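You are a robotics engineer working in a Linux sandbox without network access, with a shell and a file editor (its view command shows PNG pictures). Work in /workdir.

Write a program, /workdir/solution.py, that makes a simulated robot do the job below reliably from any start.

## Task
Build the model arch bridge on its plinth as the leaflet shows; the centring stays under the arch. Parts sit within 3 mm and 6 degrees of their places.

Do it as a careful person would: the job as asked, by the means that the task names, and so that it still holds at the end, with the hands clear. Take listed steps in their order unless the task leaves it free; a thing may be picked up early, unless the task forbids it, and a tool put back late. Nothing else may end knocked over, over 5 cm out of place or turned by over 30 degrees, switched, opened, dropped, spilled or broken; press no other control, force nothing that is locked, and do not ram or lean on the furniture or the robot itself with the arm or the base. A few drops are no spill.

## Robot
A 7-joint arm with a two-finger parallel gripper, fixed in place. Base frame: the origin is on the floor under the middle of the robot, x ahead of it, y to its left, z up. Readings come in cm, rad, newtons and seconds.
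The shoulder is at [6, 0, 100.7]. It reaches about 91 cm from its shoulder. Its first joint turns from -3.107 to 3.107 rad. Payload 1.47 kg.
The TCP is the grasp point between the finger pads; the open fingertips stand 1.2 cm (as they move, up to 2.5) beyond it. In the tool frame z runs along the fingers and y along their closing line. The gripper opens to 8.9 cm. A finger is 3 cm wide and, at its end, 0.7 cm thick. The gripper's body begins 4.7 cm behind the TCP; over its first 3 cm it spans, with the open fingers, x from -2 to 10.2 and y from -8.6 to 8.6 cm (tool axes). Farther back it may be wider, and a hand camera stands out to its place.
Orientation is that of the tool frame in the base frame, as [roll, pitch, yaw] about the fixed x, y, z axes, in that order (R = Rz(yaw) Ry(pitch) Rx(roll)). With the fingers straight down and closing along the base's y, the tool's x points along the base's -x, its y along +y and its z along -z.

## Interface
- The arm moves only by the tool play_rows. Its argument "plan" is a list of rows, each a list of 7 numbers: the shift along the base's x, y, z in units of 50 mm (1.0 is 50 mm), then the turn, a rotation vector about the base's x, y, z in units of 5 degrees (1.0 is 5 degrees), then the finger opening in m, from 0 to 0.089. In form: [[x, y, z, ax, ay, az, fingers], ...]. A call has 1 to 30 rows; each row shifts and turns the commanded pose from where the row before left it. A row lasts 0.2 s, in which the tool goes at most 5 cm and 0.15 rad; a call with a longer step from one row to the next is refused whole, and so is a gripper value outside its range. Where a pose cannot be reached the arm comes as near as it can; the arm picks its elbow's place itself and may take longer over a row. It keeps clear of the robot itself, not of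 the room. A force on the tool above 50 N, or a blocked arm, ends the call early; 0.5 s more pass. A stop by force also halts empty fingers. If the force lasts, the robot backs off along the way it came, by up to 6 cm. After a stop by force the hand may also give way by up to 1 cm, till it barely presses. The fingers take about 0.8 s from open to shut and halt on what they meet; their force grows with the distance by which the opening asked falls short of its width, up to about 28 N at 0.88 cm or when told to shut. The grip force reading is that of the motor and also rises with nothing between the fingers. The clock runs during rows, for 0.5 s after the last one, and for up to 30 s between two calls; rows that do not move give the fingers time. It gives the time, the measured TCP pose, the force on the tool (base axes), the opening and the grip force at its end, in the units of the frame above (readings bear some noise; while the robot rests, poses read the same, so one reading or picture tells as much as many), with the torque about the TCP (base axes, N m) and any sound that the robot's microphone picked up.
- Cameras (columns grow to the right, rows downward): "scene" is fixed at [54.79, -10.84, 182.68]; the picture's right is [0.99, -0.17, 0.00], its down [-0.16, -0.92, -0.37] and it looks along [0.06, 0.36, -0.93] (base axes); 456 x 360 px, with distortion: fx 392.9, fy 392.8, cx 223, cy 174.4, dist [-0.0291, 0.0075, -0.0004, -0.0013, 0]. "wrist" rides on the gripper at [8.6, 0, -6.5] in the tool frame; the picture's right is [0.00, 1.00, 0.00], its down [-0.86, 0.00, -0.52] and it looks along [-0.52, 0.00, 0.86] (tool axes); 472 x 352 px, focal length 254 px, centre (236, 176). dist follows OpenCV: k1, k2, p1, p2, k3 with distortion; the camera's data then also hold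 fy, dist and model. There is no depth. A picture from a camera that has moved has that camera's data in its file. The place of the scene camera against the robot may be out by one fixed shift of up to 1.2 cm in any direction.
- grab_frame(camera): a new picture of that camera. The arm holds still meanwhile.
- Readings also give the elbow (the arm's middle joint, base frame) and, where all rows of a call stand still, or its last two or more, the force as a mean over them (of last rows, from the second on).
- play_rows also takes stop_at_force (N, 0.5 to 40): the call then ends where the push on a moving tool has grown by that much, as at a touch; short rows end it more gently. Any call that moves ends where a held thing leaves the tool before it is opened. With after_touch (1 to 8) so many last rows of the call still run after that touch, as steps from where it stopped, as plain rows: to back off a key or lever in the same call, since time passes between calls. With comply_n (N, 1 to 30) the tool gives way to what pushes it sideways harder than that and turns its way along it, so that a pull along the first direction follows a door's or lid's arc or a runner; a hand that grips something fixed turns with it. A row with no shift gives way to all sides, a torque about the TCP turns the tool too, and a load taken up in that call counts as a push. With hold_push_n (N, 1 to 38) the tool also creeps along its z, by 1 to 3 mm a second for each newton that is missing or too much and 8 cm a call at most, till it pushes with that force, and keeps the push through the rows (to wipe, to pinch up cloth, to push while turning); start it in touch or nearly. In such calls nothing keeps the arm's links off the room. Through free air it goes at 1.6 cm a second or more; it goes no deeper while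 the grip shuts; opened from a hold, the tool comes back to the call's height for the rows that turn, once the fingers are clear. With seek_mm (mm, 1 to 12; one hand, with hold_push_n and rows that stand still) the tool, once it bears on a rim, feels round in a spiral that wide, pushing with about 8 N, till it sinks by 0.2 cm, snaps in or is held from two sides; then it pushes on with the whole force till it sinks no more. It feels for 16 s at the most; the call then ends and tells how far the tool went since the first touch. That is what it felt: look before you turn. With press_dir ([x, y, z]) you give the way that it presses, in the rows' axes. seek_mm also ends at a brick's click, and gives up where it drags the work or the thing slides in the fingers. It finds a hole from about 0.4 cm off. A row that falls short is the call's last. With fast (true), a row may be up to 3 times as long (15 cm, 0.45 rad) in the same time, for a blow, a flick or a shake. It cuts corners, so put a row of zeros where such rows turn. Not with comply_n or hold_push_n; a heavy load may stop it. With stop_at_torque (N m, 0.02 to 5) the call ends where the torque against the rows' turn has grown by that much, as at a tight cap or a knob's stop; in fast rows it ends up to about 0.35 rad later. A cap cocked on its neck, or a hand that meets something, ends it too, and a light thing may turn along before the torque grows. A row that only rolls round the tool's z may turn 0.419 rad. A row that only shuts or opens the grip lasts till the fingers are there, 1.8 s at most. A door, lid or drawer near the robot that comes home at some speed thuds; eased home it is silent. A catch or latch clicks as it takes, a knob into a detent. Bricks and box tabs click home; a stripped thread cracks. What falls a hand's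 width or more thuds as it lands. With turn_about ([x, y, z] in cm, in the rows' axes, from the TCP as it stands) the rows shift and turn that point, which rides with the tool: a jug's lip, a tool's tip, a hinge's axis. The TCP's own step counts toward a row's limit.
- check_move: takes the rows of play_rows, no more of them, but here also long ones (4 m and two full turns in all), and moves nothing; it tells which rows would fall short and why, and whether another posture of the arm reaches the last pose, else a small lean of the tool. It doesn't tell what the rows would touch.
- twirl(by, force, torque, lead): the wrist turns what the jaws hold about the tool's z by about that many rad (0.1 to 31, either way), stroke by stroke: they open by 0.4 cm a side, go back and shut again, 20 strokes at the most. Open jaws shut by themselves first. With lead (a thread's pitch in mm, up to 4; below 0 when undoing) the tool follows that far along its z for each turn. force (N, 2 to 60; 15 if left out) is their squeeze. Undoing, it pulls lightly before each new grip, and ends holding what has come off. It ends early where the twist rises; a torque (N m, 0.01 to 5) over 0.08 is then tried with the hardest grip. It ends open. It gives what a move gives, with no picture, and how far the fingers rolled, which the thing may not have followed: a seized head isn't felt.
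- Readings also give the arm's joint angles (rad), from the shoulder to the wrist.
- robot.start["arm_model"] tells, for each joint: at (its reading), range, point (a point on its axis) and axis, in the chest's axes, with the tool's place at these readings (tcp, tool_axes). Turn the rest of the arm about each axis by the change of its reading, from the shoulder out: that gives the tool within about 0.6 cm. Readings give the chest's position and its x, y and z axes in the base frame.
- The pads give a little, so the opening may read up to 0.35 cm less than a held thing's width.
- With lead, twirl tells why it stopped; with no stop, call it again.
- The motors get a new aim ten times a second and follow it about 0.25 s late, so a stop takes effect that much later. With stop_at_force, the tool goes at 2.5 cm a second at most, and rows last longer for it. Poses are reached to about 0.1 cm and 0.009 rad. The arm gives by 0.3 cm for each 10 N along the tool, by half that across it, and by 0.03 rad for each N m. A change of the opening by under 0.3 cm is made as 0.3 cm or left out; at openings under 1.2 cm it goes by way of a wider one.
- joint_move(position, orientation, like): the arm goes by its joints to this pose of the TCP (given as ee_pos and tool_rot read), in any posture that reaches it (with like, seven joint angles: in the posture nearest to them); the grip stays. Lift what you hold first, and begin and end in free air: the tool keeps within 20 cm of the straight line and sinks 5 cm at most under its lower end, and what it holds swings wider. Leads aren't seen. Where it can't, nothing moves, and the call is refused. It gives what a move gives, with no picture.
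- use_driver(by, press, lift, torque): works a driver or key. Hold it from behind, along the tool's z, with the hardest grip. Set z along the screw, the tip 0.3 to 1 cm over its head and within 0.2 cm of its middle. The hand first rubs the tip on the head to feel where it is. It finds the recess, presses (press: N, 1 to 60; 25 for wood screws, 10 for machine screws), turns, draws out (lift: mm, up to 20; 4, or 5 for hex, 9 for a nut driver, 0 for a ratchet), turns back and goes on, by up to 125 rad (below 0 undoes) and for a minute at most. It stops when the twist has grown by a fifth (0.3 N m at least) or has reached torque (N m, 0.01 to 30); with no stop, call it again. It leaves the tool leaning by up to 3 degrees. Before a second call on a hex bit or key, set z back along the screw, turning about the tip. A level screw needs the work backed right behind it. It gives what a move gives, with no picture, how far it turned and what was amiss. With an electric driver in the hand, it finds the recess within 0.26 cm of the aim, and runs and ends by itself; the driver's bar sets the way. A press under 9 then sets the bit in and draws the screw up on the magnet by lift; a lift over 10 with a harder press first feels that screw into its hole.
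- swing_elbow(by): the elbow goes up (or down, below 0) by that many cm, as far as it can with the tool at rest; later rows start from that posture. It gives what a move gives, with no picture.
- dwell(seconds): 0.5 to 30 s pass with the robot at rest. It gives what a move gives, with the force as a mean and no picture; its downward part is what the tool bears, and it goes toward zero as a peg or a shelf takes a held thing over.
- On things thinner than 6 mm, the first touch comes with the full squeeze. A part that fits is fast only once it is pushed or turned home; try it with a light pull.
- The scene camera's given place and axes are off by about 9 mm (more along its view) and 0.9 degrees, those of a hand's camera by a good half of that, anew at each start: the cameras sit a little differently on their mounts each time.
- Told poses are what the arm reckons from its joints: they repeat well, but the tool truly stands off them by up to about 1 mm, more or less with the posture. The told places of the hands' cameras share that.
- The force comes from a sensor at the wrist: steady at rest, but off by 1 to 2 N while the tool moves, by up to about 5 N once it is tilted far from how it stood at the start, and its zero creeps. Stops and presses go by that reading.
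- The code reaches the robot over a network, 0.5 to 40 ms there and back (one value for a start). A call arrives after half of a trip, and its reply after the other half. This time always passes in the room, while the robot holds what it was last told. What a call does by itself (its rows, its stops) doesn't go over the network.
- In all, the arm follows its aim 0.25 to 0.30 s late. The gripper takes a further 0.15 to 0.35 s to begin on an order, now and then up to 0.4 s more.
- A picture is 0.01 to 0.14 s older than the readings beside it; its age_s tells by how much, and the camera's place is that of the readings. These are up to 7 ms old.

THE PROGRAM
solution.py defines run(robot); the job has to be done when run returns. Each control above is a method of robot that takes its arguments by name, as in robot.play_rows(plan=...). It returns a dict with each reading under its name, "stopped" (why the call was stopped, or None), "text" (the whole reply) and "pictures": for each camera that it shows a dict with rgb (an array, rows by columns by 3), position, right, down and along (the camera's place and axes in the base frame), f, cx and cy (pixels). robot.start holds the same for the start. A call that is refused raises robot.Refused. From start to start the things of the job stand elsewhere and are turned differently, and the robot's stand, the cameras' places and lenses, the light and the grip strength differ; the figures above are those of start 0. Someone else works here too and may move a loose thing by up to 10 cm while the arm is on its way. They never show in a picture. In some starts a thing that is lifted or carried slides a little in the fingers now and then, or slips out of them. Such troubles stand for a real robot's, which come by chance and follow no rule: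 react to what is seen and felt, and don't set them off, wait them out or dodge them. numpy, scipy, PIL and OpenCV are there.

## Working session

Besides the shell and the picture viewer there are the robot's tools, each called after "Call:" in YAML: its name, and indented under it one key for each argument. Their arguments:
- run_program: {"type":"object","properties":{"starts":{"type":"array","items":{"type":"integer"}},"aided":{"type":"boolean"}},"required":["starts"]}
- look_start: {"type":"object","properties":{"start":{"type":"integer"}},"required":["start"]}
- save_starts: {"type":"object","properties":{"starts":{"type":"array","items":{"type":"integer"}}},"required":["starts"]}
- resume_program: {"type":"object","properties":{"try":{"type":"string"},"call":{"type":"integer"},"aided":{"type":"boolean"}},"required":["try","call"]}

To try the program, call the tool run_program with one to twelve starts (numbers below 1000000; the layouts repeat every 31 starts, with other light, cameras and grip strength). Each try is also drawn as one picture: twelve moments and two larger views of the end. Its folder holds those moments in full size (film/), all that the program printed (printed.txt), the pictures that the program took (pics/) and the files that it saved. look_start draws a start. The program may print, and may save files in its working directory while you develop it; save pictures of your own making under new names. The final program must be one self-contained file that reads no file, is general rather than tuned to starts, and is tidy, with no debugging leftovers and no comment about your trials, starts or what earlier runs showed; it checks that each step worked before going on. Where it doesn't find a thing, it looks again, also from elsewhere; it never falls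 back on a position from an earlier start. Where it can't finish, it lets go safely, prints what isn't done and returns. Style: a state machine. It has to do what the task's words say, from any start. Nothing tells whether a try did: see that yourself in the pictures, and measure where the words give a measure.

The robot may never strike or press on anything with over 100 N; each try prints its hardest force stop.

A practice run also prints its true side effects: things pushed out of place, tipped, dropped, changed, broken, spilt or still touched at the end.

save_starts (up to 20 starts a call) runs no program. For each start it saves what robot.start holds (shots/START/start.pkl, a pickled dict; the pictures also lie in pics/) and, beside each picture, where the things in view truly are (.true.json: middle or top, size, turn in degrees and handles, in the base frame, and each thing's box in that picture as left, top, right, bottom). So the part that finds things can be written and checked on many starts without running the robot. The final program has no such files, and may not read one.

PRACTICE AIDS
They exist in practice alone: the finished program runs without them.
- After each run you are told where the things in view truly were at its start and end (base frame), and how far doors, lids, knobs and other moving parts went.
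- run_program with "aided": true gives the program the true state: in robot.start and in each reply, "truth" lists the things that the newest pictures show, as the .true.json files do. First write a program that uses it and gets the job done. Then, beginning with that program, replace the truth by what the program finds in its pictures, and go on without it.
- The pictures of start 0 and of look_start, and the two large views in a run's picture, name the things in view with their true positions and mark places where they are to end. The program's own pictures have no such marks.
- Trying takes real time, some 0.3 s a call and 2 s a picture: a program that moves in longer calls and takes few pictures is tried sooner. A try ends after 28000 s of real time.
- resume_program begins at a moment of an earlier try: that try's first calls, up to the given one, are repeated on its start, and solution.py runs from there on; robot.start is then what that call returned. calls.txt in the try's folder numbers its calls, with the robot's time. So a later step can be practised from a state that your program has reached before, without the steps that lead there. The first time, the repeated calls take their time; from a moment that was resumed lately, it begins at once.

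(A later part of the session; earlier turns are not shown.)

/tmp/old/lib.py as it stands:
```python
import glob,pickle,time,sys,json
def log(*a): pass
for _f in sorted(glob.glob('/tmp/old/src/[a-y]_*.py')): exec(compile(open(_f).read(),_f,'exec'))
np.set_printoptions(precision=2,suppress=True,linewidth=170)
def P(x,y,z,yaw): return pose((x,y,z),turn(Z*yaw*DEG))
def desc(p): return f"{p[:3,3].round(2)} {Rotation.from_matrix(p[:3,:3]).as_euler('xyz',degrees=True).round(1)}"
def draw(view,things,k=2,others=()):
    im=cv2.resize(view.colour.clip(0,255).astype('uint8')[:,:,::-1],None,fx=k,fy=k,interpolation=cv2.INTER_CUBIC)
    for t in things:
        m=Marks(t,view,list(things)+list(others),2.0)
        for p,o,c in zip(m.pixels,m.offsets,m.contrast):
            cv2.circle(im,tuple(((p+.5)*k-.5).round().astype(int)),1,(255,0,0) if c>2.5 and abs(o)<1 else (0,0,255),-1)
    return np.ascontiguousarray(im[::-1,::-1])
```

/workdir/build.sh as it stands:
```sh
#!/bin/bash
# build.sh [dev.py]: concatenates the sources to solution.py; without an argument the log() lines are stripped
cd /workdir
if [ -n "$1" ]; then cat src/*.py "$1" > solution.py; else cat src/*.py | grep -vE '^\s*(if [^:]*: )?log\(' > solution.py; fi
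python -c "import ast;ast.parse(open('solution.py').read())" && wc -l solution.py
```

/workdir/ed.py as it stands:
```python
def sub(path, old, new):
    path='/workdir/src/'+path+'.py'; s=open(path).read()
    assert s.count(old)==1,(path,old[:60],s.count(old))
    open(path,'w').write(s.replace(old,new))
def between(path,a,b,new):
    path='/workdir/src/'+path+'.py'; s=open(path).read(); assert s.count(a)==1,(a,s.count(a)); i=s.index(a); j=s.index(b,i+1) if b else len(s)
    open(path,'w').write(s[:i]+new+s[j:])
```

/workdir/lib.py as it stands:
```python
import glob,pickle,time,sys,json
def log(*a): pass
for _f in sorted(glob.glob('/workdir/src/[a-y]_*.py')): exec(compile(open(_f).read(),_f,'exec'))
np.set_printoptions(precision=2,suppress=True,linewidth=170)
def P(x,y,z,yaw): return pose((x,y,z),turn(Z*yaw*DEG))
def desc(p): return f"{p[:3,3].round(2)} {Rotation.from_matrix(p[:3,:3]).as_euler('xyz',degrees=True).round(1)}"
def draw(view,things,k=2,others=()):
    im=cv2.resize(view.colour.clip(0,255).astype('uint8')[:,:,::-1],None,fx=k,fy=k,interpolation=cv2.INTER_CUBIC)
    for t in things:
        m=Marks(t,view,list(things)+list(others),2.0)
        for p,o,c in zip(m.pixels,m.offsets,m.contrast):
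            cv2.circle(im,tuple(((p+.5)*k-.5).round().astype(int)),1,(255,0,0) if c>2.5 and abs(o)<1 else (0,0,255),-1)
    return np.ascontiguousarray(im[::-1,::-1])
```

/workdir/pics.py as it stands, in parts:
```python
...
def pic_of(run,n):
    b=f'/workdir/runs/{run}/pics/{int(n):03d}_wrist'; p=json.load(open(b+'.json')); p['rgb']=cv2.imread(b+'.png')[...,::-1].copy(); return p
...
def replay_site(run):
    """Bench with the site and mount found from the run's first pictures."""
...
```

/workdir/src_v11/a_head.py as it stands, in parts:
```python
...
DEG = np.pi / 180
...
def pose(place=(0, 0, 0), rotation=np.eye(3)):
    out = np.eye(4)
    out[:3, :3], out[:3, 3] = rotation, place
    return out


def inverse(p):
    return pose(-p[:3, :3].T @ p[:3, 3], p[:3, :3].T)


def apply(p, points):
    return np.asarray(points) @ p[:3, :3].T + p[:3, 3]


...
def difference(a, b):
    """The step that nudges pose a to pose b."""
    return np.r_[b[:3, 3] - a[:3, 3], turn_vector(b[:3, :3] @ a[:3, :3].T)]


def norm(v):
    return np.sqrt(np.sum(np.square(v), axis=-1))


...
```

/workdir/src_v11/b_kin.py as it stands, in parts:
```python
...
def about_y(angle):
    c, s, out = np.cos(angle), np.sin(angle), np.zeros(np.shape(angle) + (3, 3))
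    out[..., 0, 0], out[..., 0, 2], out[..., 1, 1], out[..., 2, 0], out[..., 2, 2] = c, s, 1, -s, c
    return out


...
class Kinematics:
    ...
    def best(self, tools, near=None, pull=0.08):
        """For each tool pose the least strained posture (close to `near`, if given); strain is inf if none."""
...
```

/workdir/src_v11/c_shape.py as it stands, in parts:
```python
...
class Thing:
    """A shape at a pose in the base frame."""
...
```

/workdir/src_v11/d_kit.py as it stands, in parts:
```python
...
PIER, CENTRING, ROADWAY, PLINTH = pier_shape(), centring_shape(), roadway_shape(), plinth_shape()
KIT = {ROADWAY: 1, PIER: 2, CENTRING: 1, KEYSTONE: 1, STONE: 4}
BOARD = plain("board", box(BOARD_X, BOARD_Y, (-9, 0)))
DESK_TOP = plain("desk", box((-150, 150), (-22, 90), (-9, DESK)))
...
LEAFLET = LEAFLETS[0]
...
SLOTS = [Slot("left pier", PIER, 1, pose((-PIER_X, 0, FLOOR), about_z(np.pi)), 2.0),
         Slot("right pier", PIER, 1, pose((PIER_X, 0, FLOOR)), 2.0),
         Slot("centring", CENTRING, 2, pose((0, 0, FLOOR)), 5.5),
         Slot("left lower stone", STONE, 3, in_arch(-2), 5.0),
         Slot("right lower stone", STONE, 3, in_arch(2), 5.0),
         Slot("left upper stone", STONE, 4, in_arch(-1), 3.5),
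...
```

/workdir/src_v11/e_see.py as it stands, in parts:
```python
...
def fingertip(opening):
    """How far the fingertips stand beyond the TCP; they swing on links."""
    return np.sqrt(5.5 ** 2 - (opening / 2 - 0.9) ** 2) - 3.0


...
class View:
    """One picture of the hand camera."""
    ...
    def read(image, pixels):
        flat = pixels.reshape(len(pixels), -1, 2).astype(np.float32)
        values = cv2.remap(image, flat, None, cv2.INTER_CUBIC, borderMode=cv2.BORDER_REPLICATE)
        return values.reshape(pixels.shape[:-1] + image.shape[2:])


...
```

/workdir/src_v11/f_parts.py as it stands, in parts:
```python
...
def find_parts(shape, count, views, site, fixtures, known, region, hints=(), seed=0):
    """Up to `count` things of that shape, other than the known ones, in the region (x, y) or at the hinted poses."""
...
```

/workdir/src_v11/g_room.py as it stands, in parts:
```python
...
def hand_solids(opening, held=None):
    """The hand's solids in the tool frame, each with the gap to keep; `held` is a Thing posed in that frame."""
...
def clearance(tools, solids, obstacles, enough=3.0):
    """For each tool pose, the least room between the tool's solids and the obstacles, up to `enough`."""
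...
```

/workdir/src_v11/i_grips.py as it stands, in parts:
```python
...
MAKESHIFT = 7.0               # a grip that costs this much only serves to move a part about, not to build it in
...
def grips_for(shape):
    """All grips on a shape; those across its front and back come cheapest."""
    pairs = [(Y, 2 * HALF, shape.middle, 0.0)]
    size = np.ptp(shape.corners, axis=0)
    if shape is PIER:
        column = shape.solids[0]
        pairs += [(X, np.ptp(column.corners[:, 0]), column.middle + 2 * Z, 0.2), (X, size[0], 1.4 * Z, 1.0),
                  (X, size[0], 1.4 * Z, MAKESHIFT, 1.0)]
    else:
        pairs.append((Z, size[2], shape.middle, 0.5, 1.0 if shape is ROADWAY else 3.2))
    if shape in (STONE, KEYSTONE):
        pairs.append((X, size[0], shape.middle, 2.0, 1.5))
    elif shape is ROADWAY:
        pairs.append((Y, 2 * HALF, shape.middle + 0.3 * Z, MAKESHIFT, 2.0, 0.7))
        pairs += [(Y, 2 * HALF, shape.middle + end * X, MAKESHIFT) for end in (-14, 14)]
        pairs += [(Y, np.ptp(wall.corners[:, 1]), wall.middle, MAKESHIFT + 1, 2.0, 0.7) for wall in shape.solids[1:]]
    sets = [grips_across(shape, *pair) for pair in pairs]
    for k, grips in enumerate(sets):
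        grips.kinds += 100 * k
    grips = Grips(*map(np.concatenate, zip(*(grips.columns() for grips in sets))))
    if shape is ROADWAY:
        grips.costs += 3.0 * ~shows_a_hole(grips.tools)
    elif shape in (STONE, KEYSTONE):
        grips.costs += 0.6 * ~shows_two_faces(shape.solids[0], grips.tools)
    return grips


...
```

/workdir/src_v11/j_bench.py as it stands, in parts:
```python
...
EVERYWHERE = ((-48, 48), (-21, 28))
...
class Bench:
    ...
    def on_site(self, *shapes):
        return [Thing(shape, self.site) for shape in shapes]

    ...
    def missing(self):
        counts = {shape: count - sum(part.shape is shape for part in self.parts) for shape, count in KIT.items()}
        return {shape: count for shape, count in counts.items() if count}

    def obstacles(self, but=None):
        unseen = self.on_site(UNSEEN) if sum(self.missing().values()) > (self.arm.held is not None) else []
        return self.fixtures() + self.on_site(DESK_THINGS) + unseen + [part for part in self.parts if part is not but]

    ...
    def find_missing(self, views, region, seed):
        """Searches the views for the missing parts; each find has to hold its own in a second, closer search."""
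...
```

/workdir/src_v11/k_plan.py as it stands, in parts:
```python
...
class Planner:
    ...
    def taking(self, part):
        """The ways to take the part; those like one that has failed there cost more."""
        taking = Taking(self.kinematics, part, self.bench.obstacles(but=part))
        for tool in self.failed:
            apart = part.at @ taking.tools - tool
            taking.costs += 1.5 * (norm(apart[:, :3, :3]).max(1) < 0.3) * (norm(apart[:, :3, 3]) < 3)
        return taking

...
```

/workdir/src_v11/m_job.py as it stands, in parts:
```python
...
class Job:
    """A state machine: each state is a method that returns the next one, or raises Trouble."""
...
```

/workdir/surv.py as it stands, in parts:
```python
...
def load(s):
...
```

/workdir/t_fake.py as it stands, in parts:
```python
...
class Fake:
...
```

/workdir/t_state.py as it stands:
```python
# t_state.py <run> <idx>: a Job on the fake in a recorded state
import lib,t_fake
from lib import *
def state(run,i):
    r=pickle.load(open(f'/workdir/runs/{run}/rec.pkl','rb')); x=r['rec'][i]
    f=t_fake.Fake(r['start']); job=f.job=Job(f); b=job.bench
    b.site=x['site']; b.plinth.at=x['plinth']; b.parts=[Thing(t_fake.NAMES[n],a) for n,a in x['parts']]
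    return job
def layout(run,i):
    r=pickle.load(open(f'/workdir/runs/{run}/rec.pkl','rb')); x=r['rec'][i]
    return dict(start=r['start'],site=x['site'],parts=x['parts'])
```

View /workdir/v/a.png

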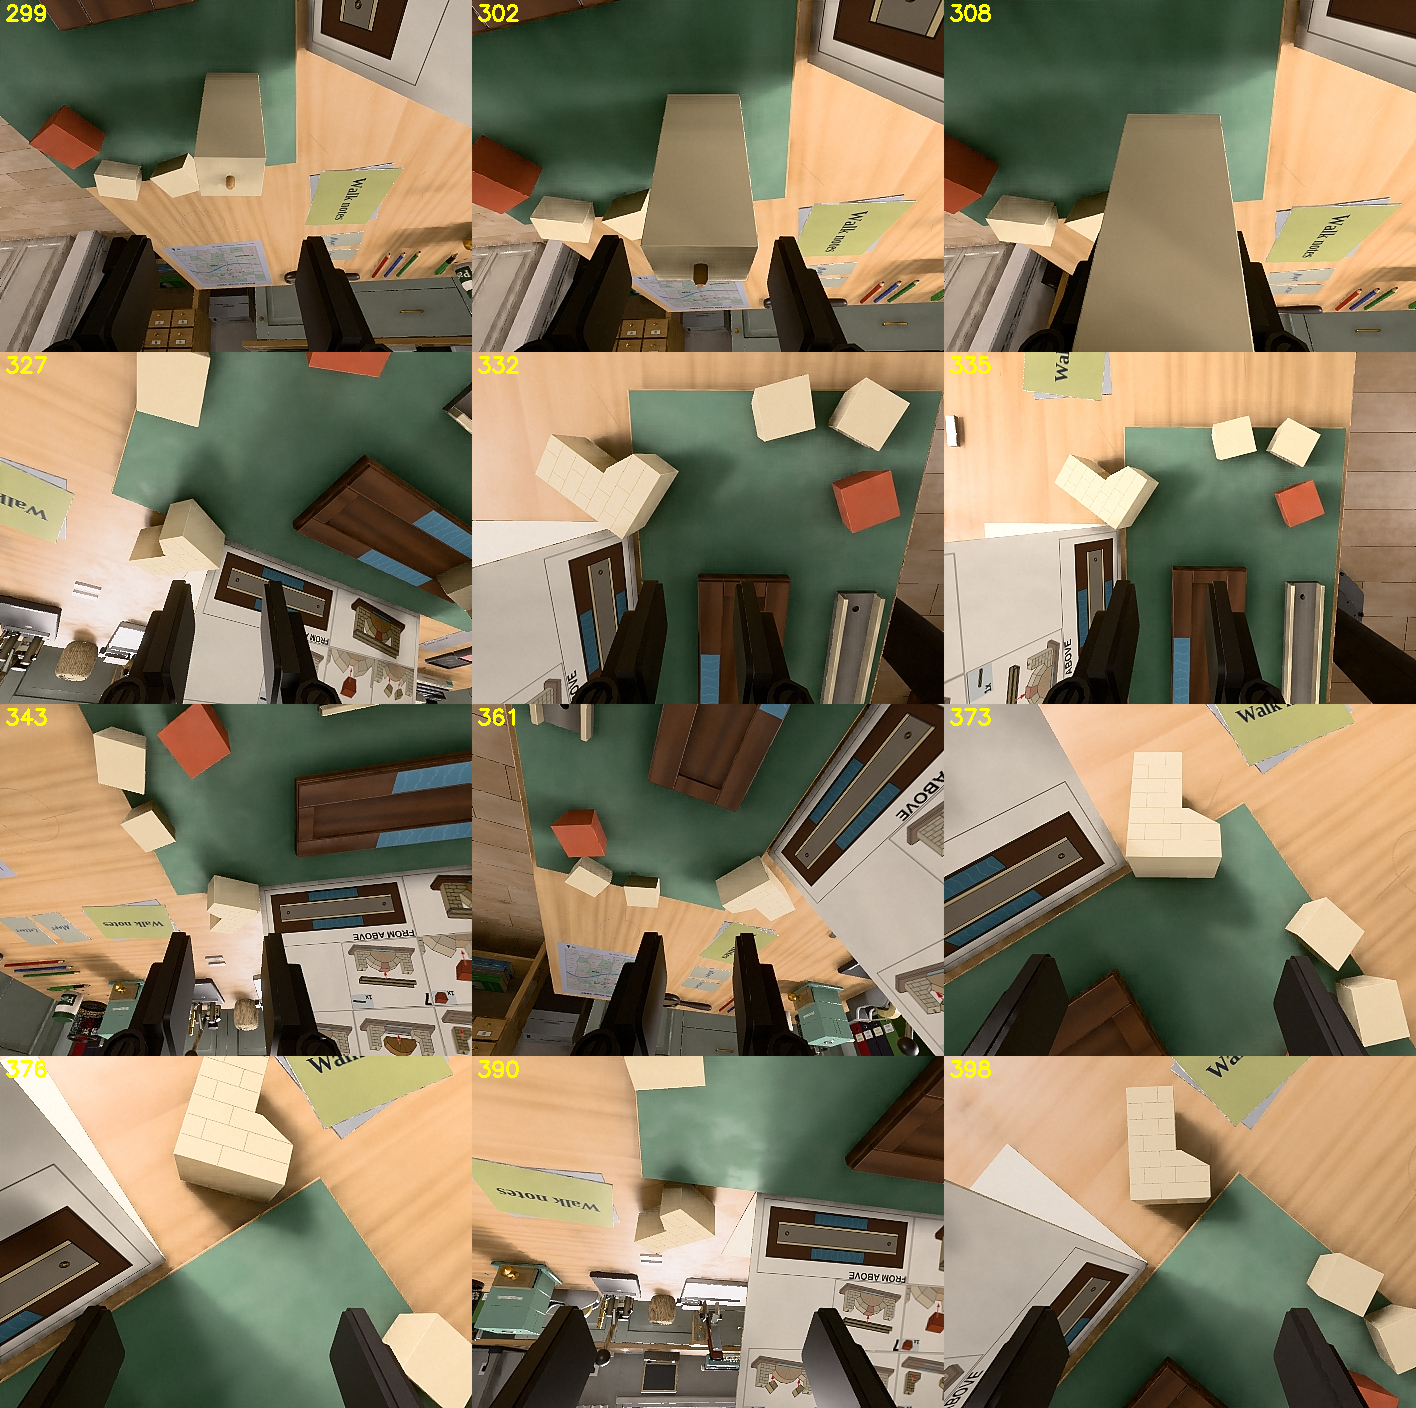

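View /workdir/v/rec.png

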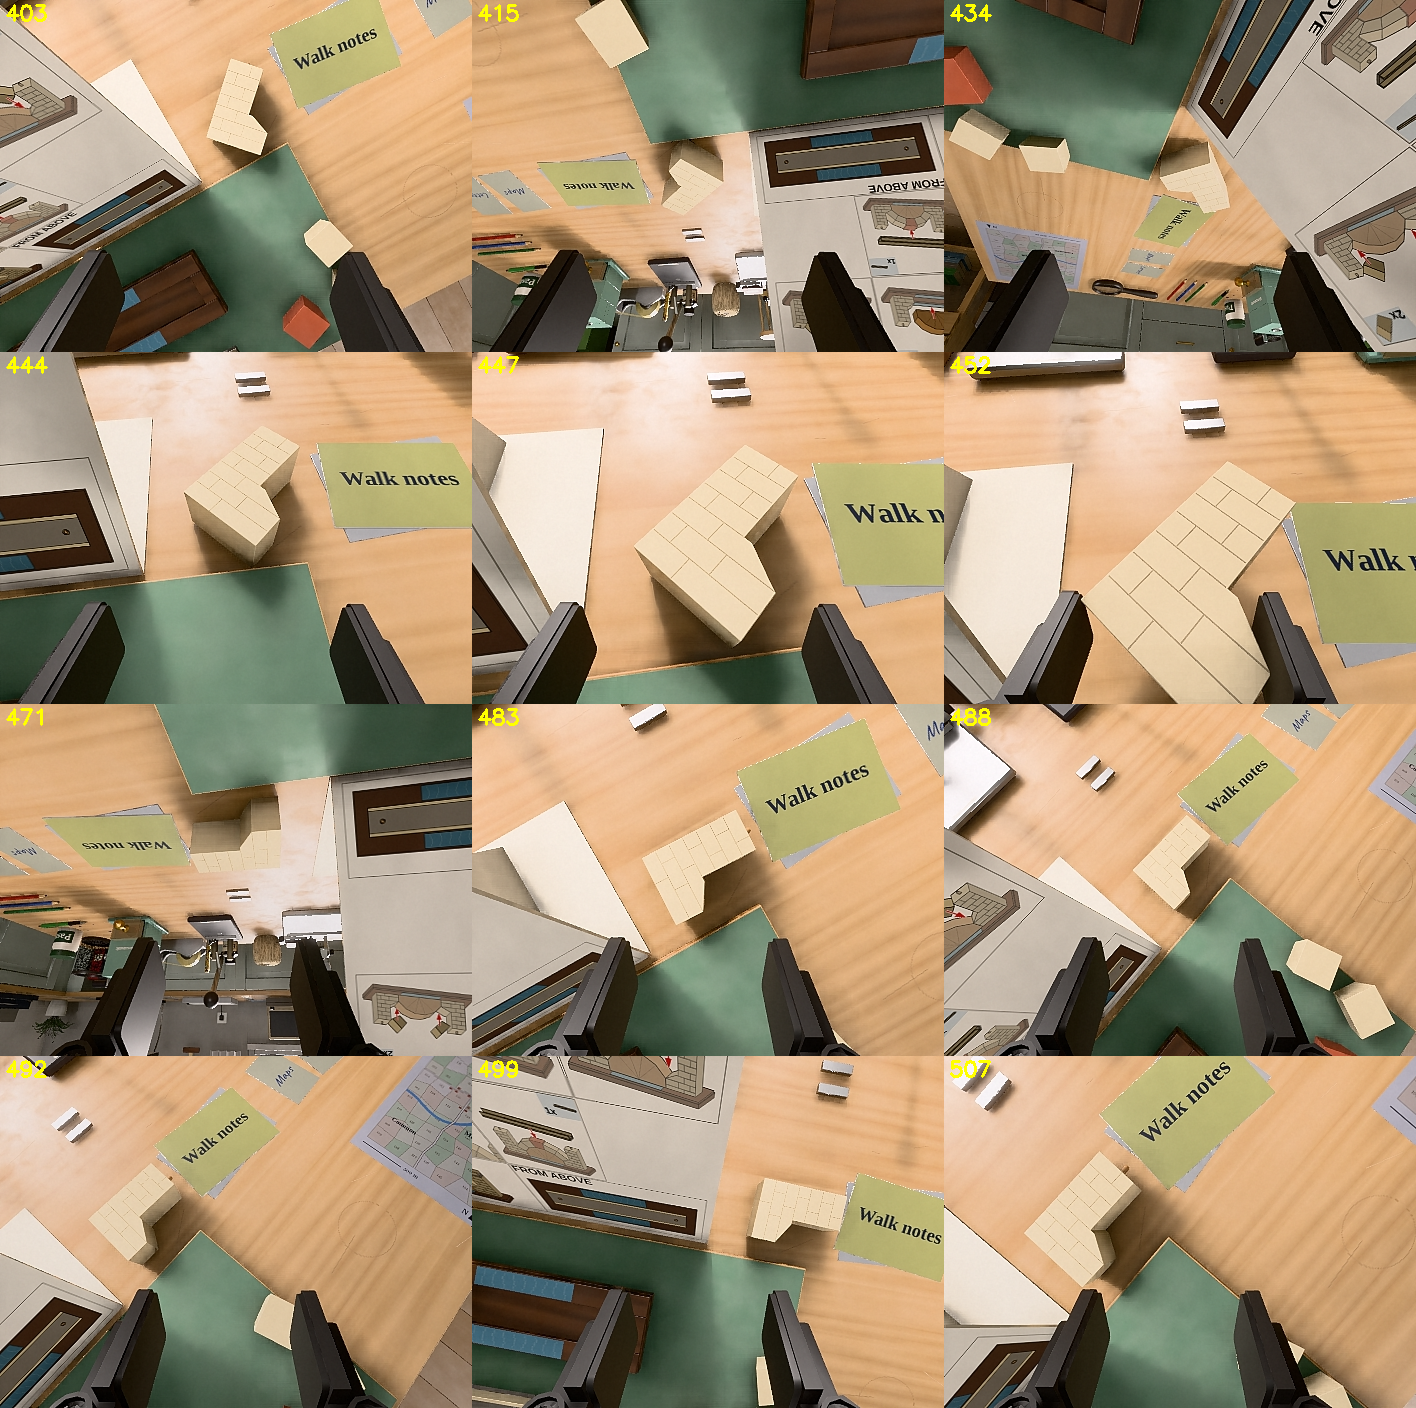

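```bash
cd /workdir; cat t_far.py t_far2.py; cat src/b_kin.py | sed -n 1,98p
```

```text
# t_far.py <mode> <n> <layouts>: can the hard pier be fetched, with measuring noise (mode 0) or lying anywhere near (mode 1)?
from t_state import *
mode,n=int(sys.argv[1]),int(sys.argv[2])
for L in map(int,sys.argv[3:]):
    d=pickle.load(open(f'lay/{L}.pkl','rb')); S=inverse(d['site']); rnd=np.random.default_rng(L); out=[]
    for k in range(n):
        f=t_fake.Fake(d['start']); job=f.job=Job(f); b=job.bench; b.site=b.plinth.at=d['site']
        b.parts=[Thing(t_fake.NAMES[n_],a) for n_,a in d['parts']]
        piers=sorted([p for p in b.parts if p.shape is PIER],key=lambda p:apply(S,p.middle)[0]); piers[0].at=b.site@SLOTS[0].ways[0]; p=piers[1]; at0=p.at
        if mode==0: p.at=nudged(p.at,rnd.normal(size=6)*np.repeat([.1,.008],3))
        else:
            rests=[R for R in PIER.resting_turns(5*DEG) if R[2,2]<.9]
            while True:
                Q=about_z(rnd.uniform(-np.pi,np.pi))@rests[rnd.integers(len(rests))]; o=np.r_[rnd.uniform(23,38),rnd.uniform(15,21),0]-Q@PIER.middle; o[2]=DESK-(PIER.corners@Q[2]).min()
                p.at=b.site@pose(o,Q)
                if clearance(p.at,[(s,0.) for s in PIER.solids],b.on_site(BOARD,LEAFLET))[0]>.1: break
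        t=time.time(); res='X'
        for tries in range(4):
            try: m=job.planner.next_move(); res=f"{tries}{'a' if m.askew else ''}{'' if m.part is p else '?'}"; break
            except Trouble:
                if not hasattr(job.planner,'daring'): break
        m_=apply(S,p.middle)
        out.append(res+(f"[({m_[0]:.0f},{m_[1]:.0f}) r{norm(p.middle-job.planner.kinematics.shoulder):.0f} up{(S@p.at)[2,:3].round(0)} top{np.arctan2(*(S@p.at)[1::-1,2])/DEG:.0f}]" if mode and res=='X' else ''))
    print(L,' '.join(out),flush=True)
# t_far2.py <n>: share of plausibly fallen piers for which a grip exists
from t_state import *
def cases(n,seed=0):
    rnd=np.random.default_rng(seed); rests=[R for R in PIER.resting_turns(5*DEG) if abs(R[2,2])<.3]
    for k in range(n):
        d=pickle.load(open(f'lay/{rnd.choice([L for L in range(31) if L!=1])}.pkl','rb')); S=inverse(d['site'])
        f=t_fake.Fake(d['start']); job=f.job=Job(f); b=job.bench; b.site=b.plinth.at=d['site']
        b.parts=[Thing(t_fake.NAMES[n_],a) for n_,a in d['parts']]
        p=max([p for p in b.parts if p.shape is PIER],key=lambda p:apply(S,p.middle)[0])
        while True:
            Q=about_z(rnd.uniform(-np.pi,np.pi))@rests[rnd.integers(len(rests))]; o=np.r_[rnd.uniform(23,34),rnd.uniform(17,21),0]-Q@PIER.middle; o[2]=DESK-(PIER.corners@Q[2]).min()
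            p.at=b.site@pose(o,Q)
            if Q[1,2]>.7 and clearance(p.at,[(s,0.) for s in PIER.solids],b.on_site(BOARD,LEAFLET))[0]>.1: break
        m=apply(S,p.middle)
        yield job,p,f"({m[0]:.0f},{m[1]:.0f}) r{norm(p.middle-job.planner.kinematics.shoulder):.0f} up{Q[2].round(0)} top{np.arctan2(Q[1,2],Q[0,2])/DEG:.0f}"
if __name__=='__main__':
    for L in (6,16,19,26):
        d=pickle.load(open(f'lay/{L}.pkl','rb')); S=inverse(d['site'])
        for n_,a in d['parts']:
            Q=(S@a)[:3,:3]
            if n_=='pier' and Q[2,2]<.5: print(L,Q[2].round(1),'top %.0f'%(np.arctan2(Q[1,2],Q[0,2])/DEG))
    ok=0
    for job,p,txt in cases(int(sys.argv[1])):
        t=job.planner.taking(p); n=(t.costs<np.inf).sum(); ok+=n>0
        if n<3: print(n,txt,flush=True)
    print('ok',ok)


# ---------------------------------------------------------------- the arm's kinematics

MAST, MAST_BERTH = (-12.0, 20.0), 13.5     # the robot's own mast, and how near the elbow may come to it


def about_y(angle):
    c, s, out = np.cos(angle), np.sin(angle), np.zeros(np.shape(angle) + (3, 3))
    out[..., 0, 0], out[..., 0, 2], out[..., 1, 1], out[..., 2, 0], out[..., 2, 2] = c, s, 1, -s, c
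    return out


def about_z(angle):
    c, s, out = np.cos(angle), np.sin(angle), np.zeros(np.shape(angle) + (3, 3))
    out[..., 0, 0], out[..., 0, 1], out[..., 1, 0], out[..., 1, 1], out[..., 2, 2] = c, -s, s, c, 1
    return out


class Kinematics:
    """Closed-form kinematics of the arm, whose joints turn about z, y, z, y, z, y, z when it stands upright."""

    def __init__(self, start):
        model = start["arm_model"]
        points = np.vstack([model["point"], model["tcp"]])
        axes = unit(np.array(model["axis"], float))
        for i, angle in enumerate(model["at"]):
            back = turn(-axes[i] * angle)
            points[i + 1:] = (points[i + 1:] - points[i]) @ back.T + points[i]
            axes[i + 1:] = axes[i + 1:] @ back.T
        points[:, 1] = 0
        self.shoulder = np.array(start["chest position"]) + points[1]
        self.upper, self.fore, self.hand = points[3] - points[1], points[5] - points[3], points[7] - points[5]
        self.low, self.high = np.array(model["range"]).T

    def forward(self, q):
        """Tool poses, elbows and wrists for a stack of joint angles."""
        q = np.atleast_2d(q).T
        upper = about_z(q[0]) @ about_y(q[1]) @ about_z(q[2])
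        fore = upper @ about_y(q[3])
        hand = fore @ about_z(q[4]) @ about_y(q[5])
        elbow = self.shoulder + upper @ self.upper
        wrist = elbow + fore @ self.fore
        tool = np.tile(np.eye(4), (q.shape[1], 1, 1))
        tool[:, :3, :3], tool[:, :3, 3] = hand @ about_z(q[6] + np.pi), wrist + hand @ self.hand
        return tool, elbow, wrist

    def postures(self, tools, steps=96):
        """All postures for a stack of tool poses: the index of the pose, the joint angles and their strain."""
        last = np.linspace(self.low[6] + 0.06, self.high[6] - 0.06, steps)
        hand = tools[:, None, :3, :3] @ about_z(-last - np.pi)
        reach = tools[:, None, :3, 3] - hand @ self.hand - self.shoulder
        a, b = norm(self.upper), norm(self.fore)
        which, k = np.nonzero((norm(reach) < a + b - 0.03) & (norm(reach) > 22))
        hand, reach, last = hand[which, k], reach[which, k], last[k]
        straight = np.arctan2(self.upper[0], self.upper[2]) - np.arctan2(self.fore[0], self.fore[2])
        bend = straight + np.arccos((norm(reach) ** 2 - a * a - b * b) / (2 * a * b))
        line = unit(self.upper + about_y(bend) @ self.fore)
        across = np.cross(Y, line)
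        roll_axis = about_y(bend)[:, :, 2]
        u = unit(reach)
        e1 = unit(np.cross(np.cross(Z, u), u))
        e2 = np.cross(u, e1)
        pitch_axis = hand[:, :, 1]
        c1, c2 = np.sum(e1 * pitch_axis, 1), np.sum(e2 * pitch_axis, 1)
        ratio = -np.sum(roll_axis * line, 1) * np.sum(u * pitch_axis, 1) / (
            np.sum(roll_axis * across, 1) * np.hypot(c1, c2) + 1e-12)
        ok = np.tile(np.flatnonzero(np.abs(ratio) < 1), 2)
        swivel = wrapped(np.arctan2(c2, c1)[ok] + np.repeat([1, -1], len(ok) // 2) * np.arccos(ratio[ok]))
        ok, swivel = ok[np.abs(swivel) < 1.75], swivel[np.abs(swivel) < 1.75]
        down = np.cos(swivel)[:, None] * e1[ok] + np.sin(swivel)[:, None] * e2[ok]
        own = np.stack([across[ok], np.broadcast_to(Y, (len(ok), 3)), line[ok]], 1)
        upper = np.stack([down, np.cross(u[ok], down), u[ok]], 2) @ own
        wrist = (upper @ about_y(bend[ok])).transpose(0, 2, 1) @ hand[ok]
        q = np.stack([np.arctan2(upper[:, 1, 2], upper[:, 0, 2]), np.arccos(np.clip(upper[:, 2, 2], -1, 1)),
                      np.arctan2(upper[:, 2, 1], -upper[:, 2, 0]), bend[ok],
                      np.arctan2(-wrist[:, 0, 1], wrist[:, 1, 1]), np.arctan2(-wrist[:, 2, 0], wrist[:, 2, 2]),
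                      last[ok]], 1)
        mirrored = q * [1, -1, 1, 1, 1, 1, 1] + [np.pi, 0, np.pi, 0, 0, 0, 0]
        mirrored[:, [0, 2]] = wrapped(mirrored[:, [0, 2]])
        q, which, swivel = np.vstack([q, mirrored]), np.tile(which[ok], 2), np.tile(swivel, 2)
        room = np.minimum(q - self.low, self.high - q)
        strain = (0.6 * swivel ** 2 + 0.12 * q[:, 4] ** 2 + 0.1 * q[:, 2] ** 2
                  + 6 * np.sum(np.maximum(0.5 - room, 0) ** 2, 1) + 6 * np.maximum(straight + 0.6 - q[:, 3], 0) ** 2)
        elbows = np.tile(self.shoulder + upper @ self.upper, (2, 1))
        ok = (room.min(1) > 0.05) & (norm(elbows[:, :2] - MAST) > MAST_BERTH)
        return which[ok], q[ok], strain[ok]

    def best(self, tools, near=None, pull=0.08):
        """For each tool pose the least strained posture (close to `near`, if given); strain is inf if none."""
        tools = np.reshape(tools, (-1, 4, 4))
        angles, strains = np.zeros((len(tools), 7)), np.full(len(tools), np.inf)
        for first in range(0, len(tools), 500):
            which, q, strain = self.postures(tools[first:first + 500], 96 if len(tools) > 20 else 600)
            rank = strain if near is None else strain + pull * np.sum((q - near) ** 2, 1)
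            order = np.argsort(-rank)
            angles[first + which[order]], strains[first + which[order]] = q[order], strain[order]
        return angles, strains
```

```bash
cd /workdir; cat > /tmp/t3.py <<'EOF'
import sys; sys.path.insert(0,'/workdir')
from pics import *
run='033_start500041'
b,views,rest=replay_site(run); site=b.site; print(desc(site))
fix=b.on_site(BOARD,DESK_TOP)+[b.plinth,Thing(LEAFLET,site@pose(4*Y))]
out={}
for name,ids in (('fell',(327,332,335,343,361)),('moved',(390,398,403,415,434)),('last',(471,483,488,492,499))):
    vs=[View(pic_of(run,i),g,b.arm.mount) for i,g in zip(ids,[3.1 if name=='fell' else 8.9 if name=='moved' else 5.7]*5)]
    p=find_parts(PIER,1,vs,site,fix,[],((15,45),(0,28)),(),0); print(name,[desc(inverse(site)@q.at) for q in p],[q.middle for q in p])
    out[name]=p[0].at
out['site']=site; pickle.dump(out,open('/workdir/data/far41.pkl','wb'))
EOF
python /tmp/t3.py
```

```text
[57.64 21.45 81.61] [ -0.3  -0.1 -44.9]
fell ['[23.77  9.09  2.68] [ 99.8   6.6 146. ]'] [array([86.04, 12.01, 83.35])]
moved ['[27.36 14.45  0.64] [ 89.8  -0.  132.6]'] [array([92.51, 12.14, 82.21])]
last ['[25.95 17.68  0.67] [90.   0.  87.5]'] [array([92.08, 11.73, 82.22])]
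```

```bash
cd /workdir; cat > t_far3.py <<'EOF'
from t_state import *
import lib
def setup(L,name):
    F=pickle.load(open('/workdir/data/far41.pkl','rb')); d=pickle.load(open(f'lay/{L}.pkl','rb'))
    f=t_fake.Fake(d['start']); job=f.job=Job(f); b=job.bench; b.site=b.plinth.at=F['site']
    b.parts=[Thing(t_fake.NAMES[n_],a) for n_,a in d['parts']]; S=inverse(b.site)
    piers=sorted([p for p in b.parts if p.shape is PIER],key=lambda p:apply(S,p.middle)[0]); piers[0].at=b.site@SLOTS[0].ways[0]; p=piers[1]; p.at=F[name]
    return job,p
def show(job,p,n=8):
    t=job.planner.taking(p); print('askew',t.askew,(t.costs<np.inf).sum())
    for k in np.argsort(t.costs)[:n]:
        if t.costs[k]<np.inf:
            T=p.at@t.tools[k]; print('  k',t.grips.kinds[k],'cost %.1f own %.1f'%(t.costs[k],t.grips.costs[k]),'skew %.0f'%(norm(difference(t.tools[k],t.grips.tools[k])[3:])/DEG),'tilt %.0f'%(np.arccos(-T[2,2])/DEG),'head %.0f'%(np.arctan2(T[1,2],T[0,2])/DEG),'contact',t.grips.contacts[k].round(1),'w',t.grips.widths[k].round(1))
if __name__=='__main__':
    for name in ('fell','moved','last'):
        print(name); show(*setup(500041%31,name))
EOF
python t_far3.py
```

```text
fell
askew False 14
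  k 240 cost 4.7 own 2.5 skew 0 tilt 40 head 3 contact [0.  1.1 0.7] w 7.0
  k 204 cost 4.8 own 2.5 skew 0 tilt 40 head 3 contact [0.  1.1 0.7] w 7.0
  k 239 cost 5.1 own 2.2 skew 0 tilt 50 head 5 contact [0.  0.1 0.6] w 7.0
  k 340 cost 6.6 own 8.9 skew 0 tilt 40 head 3 contact [0.  0.9 0.5] w 7.0
  k 339 cost 6.8 own 8.5 skew 0 tilt 50 head 5 contact [0.  1.  0.5] w 7.0
  k 304 cost 6.9 own 8.9 skew 0 tilt 40 head 3 contact [0.  0.9 0.5] w 7.0
  k 341 cost 7.1 own 8.8 skew 0 tilt 31 head -0 contact [0.  1.1 0.6] w 7.0
  k 305 cost 7.3 own 8.8 skew 0 tilt 31 head -0 contact [0.  1.1 0.6] w 7.0
moved
askew True 22
  k 240 cost 7.9 own 2.5 skew 40 tilt 50 head 37 contact [0.  1.1 0.7] w 7.0
  k 239 cost 8.0 own 1.7 skew 40 tilt 60 head 38 contact [0. 1. 1.] w 7.0
  k 239 cost 8.0 own 1.4 skew 40 tilt 60 head 38 contact [0.  1.1 1.4] w 7.0
  k 239 cost 8.1 own 2.0 skew 40 tilt 60 head 38 contact [0.  1.4 1.5] w 7.0
  k 240 cost 8.1 own 2.3 skew 40 tilt 50 head 37 contact [0.  1.3 0.8] w 7.0
  k 239 cost 8.3 own 2.0 skew 40 tilt 60 head 38 contact [0.  1.2 1.1] w 7.0
  k 240 cost 8.4 own 2.4 skew 40 tilt 50 head 37 contact [0.  1.5 1.4] w 7.0
  k 239 cost 8.7 own 2.5 skew 40 tilt 60 head 38 contact [0.  1.5 1.2] w 7.0
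last
askew True 0
```

```bash
cd /workdir; cat > /tmp/t4.py <<'EOF'
import sys; sys.path.insert(0,'/workdir')
from t_far3 import *
job,p=setup(500041%31,'moved'); b=job.bench; kin=job.planner.kinematics; g=grips_for(PIER); obs=b.obstacles(but=p)
for kind in (238,239,240,241,338,339,340,341):
    rows=np.flatnonzero(g.kinds==kind); T=p.at@g.tools[rows]
    reach=kin.best(T)[1]<np.inf
    rooms={o.shape.name:np.min([clearance(T@pose(-bk*Z),hand_solids(8.0),[o],1) for bk in (0,1.5,3,5)],0) for o in obs[:5]}
    allr=np.min(list(rooms.values()),0)
    print(kind,len(rows),'tilt %.0f'%(np.arccos(-T[0,2,2])/DEG),'reach',reach.sum(),{k:int((v>.15).sum()) for k,v in rooms.items()},'free',(allr>.15).sum(),'both',(reach&(allr>.15)).sum(),'best room in reach %.2f'%allr[reach].max(initial=-9))
EOF
python /tmp/t4.py
```

```text
238 39 tilt 70 reach 39 {'board': 0, 'desk': 11, 'leaflet': 0, 'plinth': 5, 'things on the desk': 39} free 0 both 0 best room in reach -1.84
239 38 tilt 60 reach 38 {'board': 6, 'desk': 21, 'leaflet': 0, 'plinth': 34, 'things on the desk': 38} free 0 both 0 best room in reach -1.90
240 40 tilt 50 reach 40 {'board': 6, 'desk': 22, 'leaflet': 0, 'plinth': 40, 'things on the desk': 40} free 0 both 0 best room in reach -1.90
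241 37 tilt 40 reach 37 {'board': 8, 'desk': 22, 'leaflet': 0, 'plinth': 37, 'things on the desk': 37} free 0 both 0 best room in reach -1.99
338 42 tilt 70 reach 42 {'board': 1, 'desk': 13, 'leaflet': 0, 'plinth': 7, 'things on the desk': 42} free 0 both 0 best room in reach -1.84
339 44 tilt 60 reach 44 {'board': 8, 'desk': 25, 'leaflet': 0, 'plinth': 39, 'things on the desk': 44} free 0 both 0 best room in reach -1.90
340 45 tilt 50 reach 45 {'board': 7, 'desk': 26, 'leaflet': 0, 'plinth': 45, 'things on the desk': 45} free 0 both 0 best room in reach -1.90
341 39 tilt 40 reach 39 {'board': 9, 'desk': 24, 'leaflet': 0, 'plinth': 39, 'things on the desk': 39} free 0 both 0 best room in reach -1.99
```

```bash
cd /workdir; cat > /tmp/e5.py <<'EOF'
from ed import *
sub('i_grips','''                  (X, size[0], 1.4 * Z, MAKESHIFT, 1.0)]
''','''                  (X, size[0], 1.4 * Z, MAKESHIFT, 1.0), (about_y(-15 * DEG) @ Z, 3.4, (-2.2, 0, 1.65), MAKESHIFT, 2.0)]
''')
EOF
python /tmp/e5.py; python - <<'EOF'
from lib import *
g=grips_for(PIER); r=g.kinds>=400; print(r.sum(),np.unique(g.kinds[r]))
for k in np.unique(g.kinds[r])[::3]:
    q=np.flatnonzero(g.kinds==k); i=q[np.argmin(g.costs[q])]; T=g.tools[i]
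    print(k,len(q),'z',T[:3,2].round(2),'tip',(T[:3,3]+fingertip(3.4)*T[:3,2]).round(1),'contact',g.contacts[i].round(1),'cost %.1f'%g.costs[i])
EOF
python t_far3.py | sed -n '/moved/,$p'
```

```text
106 [400 418 419 421 422 423 424 425 426 427 428 429 430 431 432 433 435 436 454 455 457 458 459 460 461 462 463 464 465 466 467 468 469 471]
400 7 z [0. 1. 0.] tip [-2.8  1.8  1.5] contact [-2.1  0.1  1.7] cost 7.8
421 1 z [ 0.48 -0.87  0.13] tip [-2.5  0.5  1.6] contact [-2.3  1.4  1.6] cost 9.0
424 4 z [ 0.84 -0.5   0.22] tip [-1.9  0.5  1.7] contact [-2.3  1.1  1.6] cost 8.6
427 7 z [ 0.97 -0.    0.26] tip [-1.6  0.6  1.8] contact [-2.2  0.6  1.6] cost 8.3
430 4 z [0.84 0.5  0.22] tip [-1.9 -0.5  1.7] contact [-2.3 -1.1  1.6] cost 8.6
433 1 z [0.48 0.87 0.13] tip [-2.5 -0.5  1.6] contact [-2.3 -1.4  1.6] cost 9.0
454 7 z [-0. -1. -0.] tip [-2.8 -1.8  1.5] contact [-2.1 -0.1  1.7] cost 7.8
458 1 z [ 0.62 -0.77  0.17] tip [-2.3 -0.8  1.6] contact [-2.4  0.3  1.6] cost 8.7
461 3 z [ 0.91 -0.34  0.24] tip [-1.9 -0.8  1.7] contact [-2.4 -0.3  1.6] cost 8.5
464 4 z [0.95 0.17 0.25] tip [-1.5 -0.5  1.8] contact [-2.2 -0.7  1.6] cost 8.1
467 2 z [0.74 0.64 0.2 ] tip [-2.1  0.8  1.7] contact [-2.4 -0.1  1.6] cost 8.7
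471 1 z [0.17 0.98 0.04] tip [-2.5  1.9  1.6] contact [-2.1  0.1  1.7] cost 7.8
moved
askew True 25
  k 240 cost 7.9 own 2.5 skew 40 tilt 50 head 37 contact [0.  1.1 0.7] w 7.0
  k 239 cost 8.0 own 1.7 skew 40 tilt 60 head 38 contact [0. 1. 1.] w 7.0
  k 239 cost 8.0 own 1.4 skew 40 tilt 60 head 38 contact [0.  1.1 1.4] w 7.0
  k 239 cost 8.1 own 2.0 skew 40 tilt 60 head 38 contact [0.  1.4 1.5] w 7.0
  k 240 cost 8.1 own 2.3 skew 40 tilt 50 head 37 contact [0.  1.3 0.8] w 7.0
  k 239 cost 8.3 own 2.0 skew 40 tilt 60 head 38 contact [0.  1.2 1.1] w 7.0
  k 240 cost 8.4 own 2.4 skew 40 tilt 50 head 37 contact [0.  1.5 1.4] w 7.0
  k 239 cost 8.7 own 2.5 skew 40 tilt 60 head 38 contact [0.  1.5 1.2] w 7.0
last
askew True 5
  k 424 cost 7.7 own 8.6 skew 7 tilt 60 head 34 contact [-2.3  1.1  1.6] w 3.4
  k 423 cost 8.1 own 8.8 skew 14 tilt 50 head 41 contact [-2.4  0.9  1.6] w 3.4
  k 422 cost 8.5 own 8.7 skew 14 tilt 40 head 41 contact [-2.4  0.3  1.6] w 3.4
  k 424 cost 8.8 own 8.9 skew 14 tilt 60 head 41 contact [-2.5  0.7  1.6] w 3.4
  k 423 cost 9.9 own 8.7 skew 14 tilt 50 head 41 contact [-2.4  0.1  1.6] w 3.4
```

```bash
cd /workdir; cat mk_resume.py; cat dev.py; sed -n 470,498p runs/033_start500041/calls.txt | awk '{printf "%s:%s:%s ", $1,$2,substr($4,1,2)}'
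```

```text
# mk_resume.py <run> <call>: dev code that starts the job from the state recorded at that call
import sys,re,pickle,numpy as np
run,call=sys.argv[1],int(sys.argv[2])
idx=[int(m.group(1)) for m in re.finditer(r'picture #(\d+) call(\d+)',open(f'runs/{run}/log.txt').read()) if int(m.group(2))>call][0]
r=pickle.load(open(f'runs/{run}/rec.pkl','rb')); x=r['rec'][idx]; L=lambda a:np.round(a,7).tolist()
print(f'''
# ---- experiment: start from a recorded state
def _locate(job):
    b=job.bench; b.site=np.array({L(x['site'])}); b.plinth.at=np.array({L(x['plinth'])}); job.arm.mount.correction=np.array({L(x['mount'])})
    names={{s.name:s for s in KIT}}; b.parts=[Thing(names[n],np.array(a)) for n,a in {[(n,L(a)) for n,a in x['parts']]}]
    job.arm.opening=job.arm.width
    return job.choose
_locate.__name__='locate'; Job.locate=_locate
MOST_MOVES,MOST_TROUBLES=8,6
''')


# ======== development logging
import time,pickle,os,traceback
np.set_printoptions(precision=3,suppress=True,linewidth=200)
_L=open('log.txt','w'); _S={'n':0,'job':None,'truth':{}, 'rec':[], 't0':time.time()}
_N={'bridge pier':PIER,'arch centring':CENTRING,'arch stone':STONE,'keystone':KEYSTONE,'roadway':ROADWAY}
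def _f(a):
    j=_S['job']
    if isinstance(a,Thing):
        p=inverse(j.bench.site)@a.at
        tr=[t for t in _S.get('last',[]) if _N.get(t['name']) is a.shape]
        e=min([a.middle-t['centre'] for t in tr],key=norm) if tr else None
        return f"{a.shape.name} mid{apply(p,a.shape.middle).round(2)} rpy{Rotation.from_matrix(p[:3,:3]).as_euler('xyz',degrees=True).round(1)}"+(f" err{e.round(2)}" if e is not None else '')
    if isinstance(a,View):
        _S['n']+=1
        _S['rec'].append(dict(pic=j.arm.last_picture,g=j.arm.width,site=j.bench.site,plinth=j.bench.plinth.at,mount=j.arm.mount.correction,cast=j.arm.mount.cast,parts=[(p.shape.name,p.at) for p in j.bench.parts],held=j.arm.held and (j.arm.held.shape.name,j.arm.held.at),truth=_S.get('last')))
        c=inverse(j.bench.site)@a.camera
        return f"#{_S['n']-1} call{_S.get('calls')} cam{c[:3,3].round(1)}"
    if isinstance(a,Move):
        def td(tool):
            z=(inverse(j.bench.site)@tool)[:3]; return f"z{z[:,2].round(2)} x{z[:,0].round(1)} tcp{z[:,3].round(1)}"
        return f"{_f(a.part)} -> {a.slot.name if a.slot else _f(Thing(a.part.shape,a.target))} kind {a.grip.kinds[0]} open {a.opening:.1f} | {'ASKEW ' if a.askew else ''}{td(a.part.at@a.tool)} | {td(a.target@a.grip.tools[0])}"
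    if isinstance(a,Bench):
        o=[]
        for s in SLOTS:
            c=[p for p in a.parts if p.shape is s.shape and s.miss(a.plinth,p)[0]<1.5]
            if c: o.append(f"{s.name}{((c[0].middle-apply(s.nearest(a.plinth,c[0].at),s.shape.middle))@a.site[:3,:3]*10).round(1)}{s.miss(a.plinth,c[0])[1]/DEG:.1f}")
        return ' '.join(o)
    if isinstance(a,(float,np.floating)): return f"{a:.3f}"
    if isinstance(a,list): return str(np.array(a).round(2).tolist()) if a and not isinstance(a[0],str) else str(a)
    return str(a).replace('np.float64','')[:150]
_J=open('jm.txt','w')
def log(*a):
    if a[0].startswith('  JM'):
        _J.write((f"\n{_S.get('calls')} {int(_S['job'].arm.held is not None)} " if a[0][-1]=='0' else ' ')+' '.join(f'{v:.3f}' for x in a[1:] for v in x)); _J.flush(); return
    if a[0].startswith('  not arr') and 'as much as' in str(a[1]): return
    _L.write(' '.join(map(_f,a))+(f" [real {time.time()-_S['t0']:.0f} cpu {time.process_time():.0f} call {_S.get('calls')}]" if a[0]=='STATE' else '')+'\n'); _L.flush()
class _R:
    def __init__(s,r): s.r=r; _S['calls']=0
    def __getattr__(s,k):
        v=getattr(s.r,k)
        if k in('start','Refused'): return v
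        def call(**kw):
            o=v(**kw); _S['calls']+=1
            if o.get('time_s',0)>3000: raise RuntimeError('dev time cap')
            if o.get('truth') and k=='grab_frame': _S['last']=o['truth']
            if (o.get('stopped') and 'as much as was asked' not in o['stopped']) or o.get('sound') or 'thud' in o.get('text',''): log('   call',_S['calls'],k,(o.get('stopped') or '')[:60],o.get('sound'),[l for l in o.get('text','').split('\n') if 'thud' in l])
            return o
        return call
def _judge(robot,job):
    if not robot.start.get('truth'): return
    T={}
    for r in _S['rec'][-3:]:
        for t in r['truth'] or []: T[(t['name'],tuple(t.get('centre',())))]=t
    T=list(T.values()); pl=[t for t in T if t['name']=='bridge plinth'][0]
    yaw=pl['yaw']*DEG; yaw+=np.pi*(np.cos(yaw-np.arctan2(job.bench.site[1,0],job.bench.site[0,0]))<0)
    site=pose(np.r_[pl['centre'][:2],81.5],about_z(yaw)); out=[]; worst=0
    for s in SLOTS:
        w=apply(s.ways[0],s.shape.middle)
        c=[((apply(inverse(site),t['centre'])-w)*10,t) for t in T if _N.get(t['name']) is s.shape]
        e,t=min(c,key=lambda e:norm(e[0])) if c else (np.full(3,99.),None)
        worst=max(worst,norm(e)); out.append(f"{s.name}{e.round(1)}"+(f"y{t['yaw']:.0f}t{t['tilt']}" if t else ''))
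    log('JUDGE',f'worst {worst:.1f}'); _L.write(' '.join(out)+'\n'); _L.flush()
_MODEL={'at': [1.50011, -0.65258, -0.83217, 1.81392, -0.47421, 1.77517, -2.46563], 'range': [[-3.05433, 3.05433], [-2.02458, 2.05949], [-3.05433, 3.05433], [-0.05236, 3.15905], [-3.05433, 3.05433], [-1.65806, 3.10669], [-3.05433, 3.05433]], 'point': [[6.0, 0.0, 0.0], [6.0, 0.0, 0.0], [4.74, -17.75, 23.28], [8.81, -15.22, 25.42], [36.06, 2.11, 39.21], [36.06, 2.11, 39.21], [41.99, 6.91, 29.53]], 'axis': [[0.0, 0.0, 1.0], [-0.9975, 0.0707, 0.0], [-0.0429, -0.6058, 0.7945], [-0.6301, 0.6335, 0.449], [0.7629, 0.613, 0.2057], [-0.6268, 0.7792, 0.0024], [0.0007, 0.0036, -1.0]], 'slides': [False, False, False, False, False, False, False], 'tcp': [42.0, 6.96, 14.55], 'tool_axes': [[-1.0, -0.0014, -0.0007], [-0.0014, 1.0, 0.0036], [0.0007, 0.0036, -1.0]]}
def run(robot):
    if 'arm_model' not in robot.start: robot.start['arm_model']=_MODEL
    if 'scene' not in robot.start.get('pictures',{}):
        o=robot.grab_frame(camera='scene'); robot.start['pictures']=o['pictures']; robot.start['truth']=o.get('truth')
    _S['job']=job=Job(_R(robot))
    try: job.run()
    except Exception: traceback.print_exc(); _L.write(traceback.format_exc()); _L.flush()
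    try: _judge(robot,job)
    except Exception: _L.write(traceback.format_exc()); _L.flush()
    for r in _S['rec']:
        r['pic']=dict(r['pic']); r['pic']['rgb']=cv2.imencode('.png',np.asarray(r['pic']['rgb']))[1]
    pickle.dump(dict(rec=_S['rec'],start={k:v for k,v in robot.start.items() if k!='pictures'}),open('rec.pkl','wb'))
470:670.9:gr 471:671.7:jo 472:672.7:dw 473:672.7:gr 474:693.5:dw 475:694.2:pl 476:695.0:jo 477:696.0:dw 478:696.0:gr 479:696.9:jo 480:697.9:dw 481:697.9:gr 482:714.2:dw 483:715.0:pl 484:715.8:jo 485:716.8:dw 486:716.8:gr 487:717.6:jo 488:718.6:dw 489:718.6:gr 490:735.6:dw 491:736.3:pl 492:737.1:jo 493:738.1:dw 494:738.1:gr 495:739.0:jo 496:740.0:dw 497:740.0:gr 498:742.3:pl 
```

```bash
cd /workdir; cat > /tmp/t5.py <<'EOF'
import sys; sys.path.insert(0,'/workdir')
from t_far3 import *
job,p=setup(500041%31,'moved'); t=job.planner.taking(p)
for k in np.flatnonzero((t.costs<np.inf)&(t.grips.kinds>=400)):
    T=p.at@t.tools[k]; print('  k',t.grips.kinds[k],'cost %.1f own %.1f'%(t.costs[k],t.grips.costs[k]),'skew %.0f'%(norm(difference(t.tools[k],t.grips.tools[k])[3:])/DEG),'tilt %.0f'%(np.arccos(-T[2,2])/DEG),'head %.0f'%(np.arctan2(T[1,2],T[0,2])/DEG),'contact',t.grips.contacts[k].round(1))
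from pics import *
run='033_start500041'; b,views,rest=replay_site(run)
for seed in range(2): b.find_missing(views,EVERYWHERE,2*seed)
print(b.missing()); F=pickle.load(open('/workdir/data/far41.pkl','rb')); S=inverse(b.site)
piers=sorted([p for p in b.parts if p.shape is PIER],key=lambda p:apply(S,p.middle)[0]); piers[0].at=b.site@SLOTS[0].ways[0]
L=lambda a:np.round(a,7).tolist()
for name in ('moved','last'):
    piers[1].at=F[name]
    open(f'/workdir/exp11_{name}.py','w').write(open('/workdir/dev.py').read()+f'''
# ---- experiment: start from a recorded state
def _locate(job):
    b=job.bench; b.site=np.array({L(b.site)}); b.plinth.at=b.site.copy(); job.arm.mount.correction=np.array({L(b.arm.mount.correction)}); job.arm.mount.cast={b.arm.mount.cast}
    names={{s.name:s for s in KIT}}; b.parts=[Thing(names[n],np.array(a)) for n,a in {[(p.shape.name,L(p.at)) for p in b.parts]}]
    job.arm.opening=job.arm.width
    return job.choose
_locate.__name__='locate'; Job.locate=_locate
MOST_MOVES,MOST_TROUBLES=3,6
''')
EOF
python /tmp/t5.py; ./build.sh exp11_last.py
```

```text
  k 421 cost 11.2 own 9.0 skew 40 tilt 30 head 32 contact [-2.3  1.4  1.6]
  k 423 cost 10.3 own 8.8 skew 30 tilt 50 head 43 contact [-2.4  0.9  1.6]
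  k 457 cost 11.2 own 9.0 skew 40 tilt 30 head 32 contact [-2.3  1.4  1.6]
{}
2240 solution.py
```

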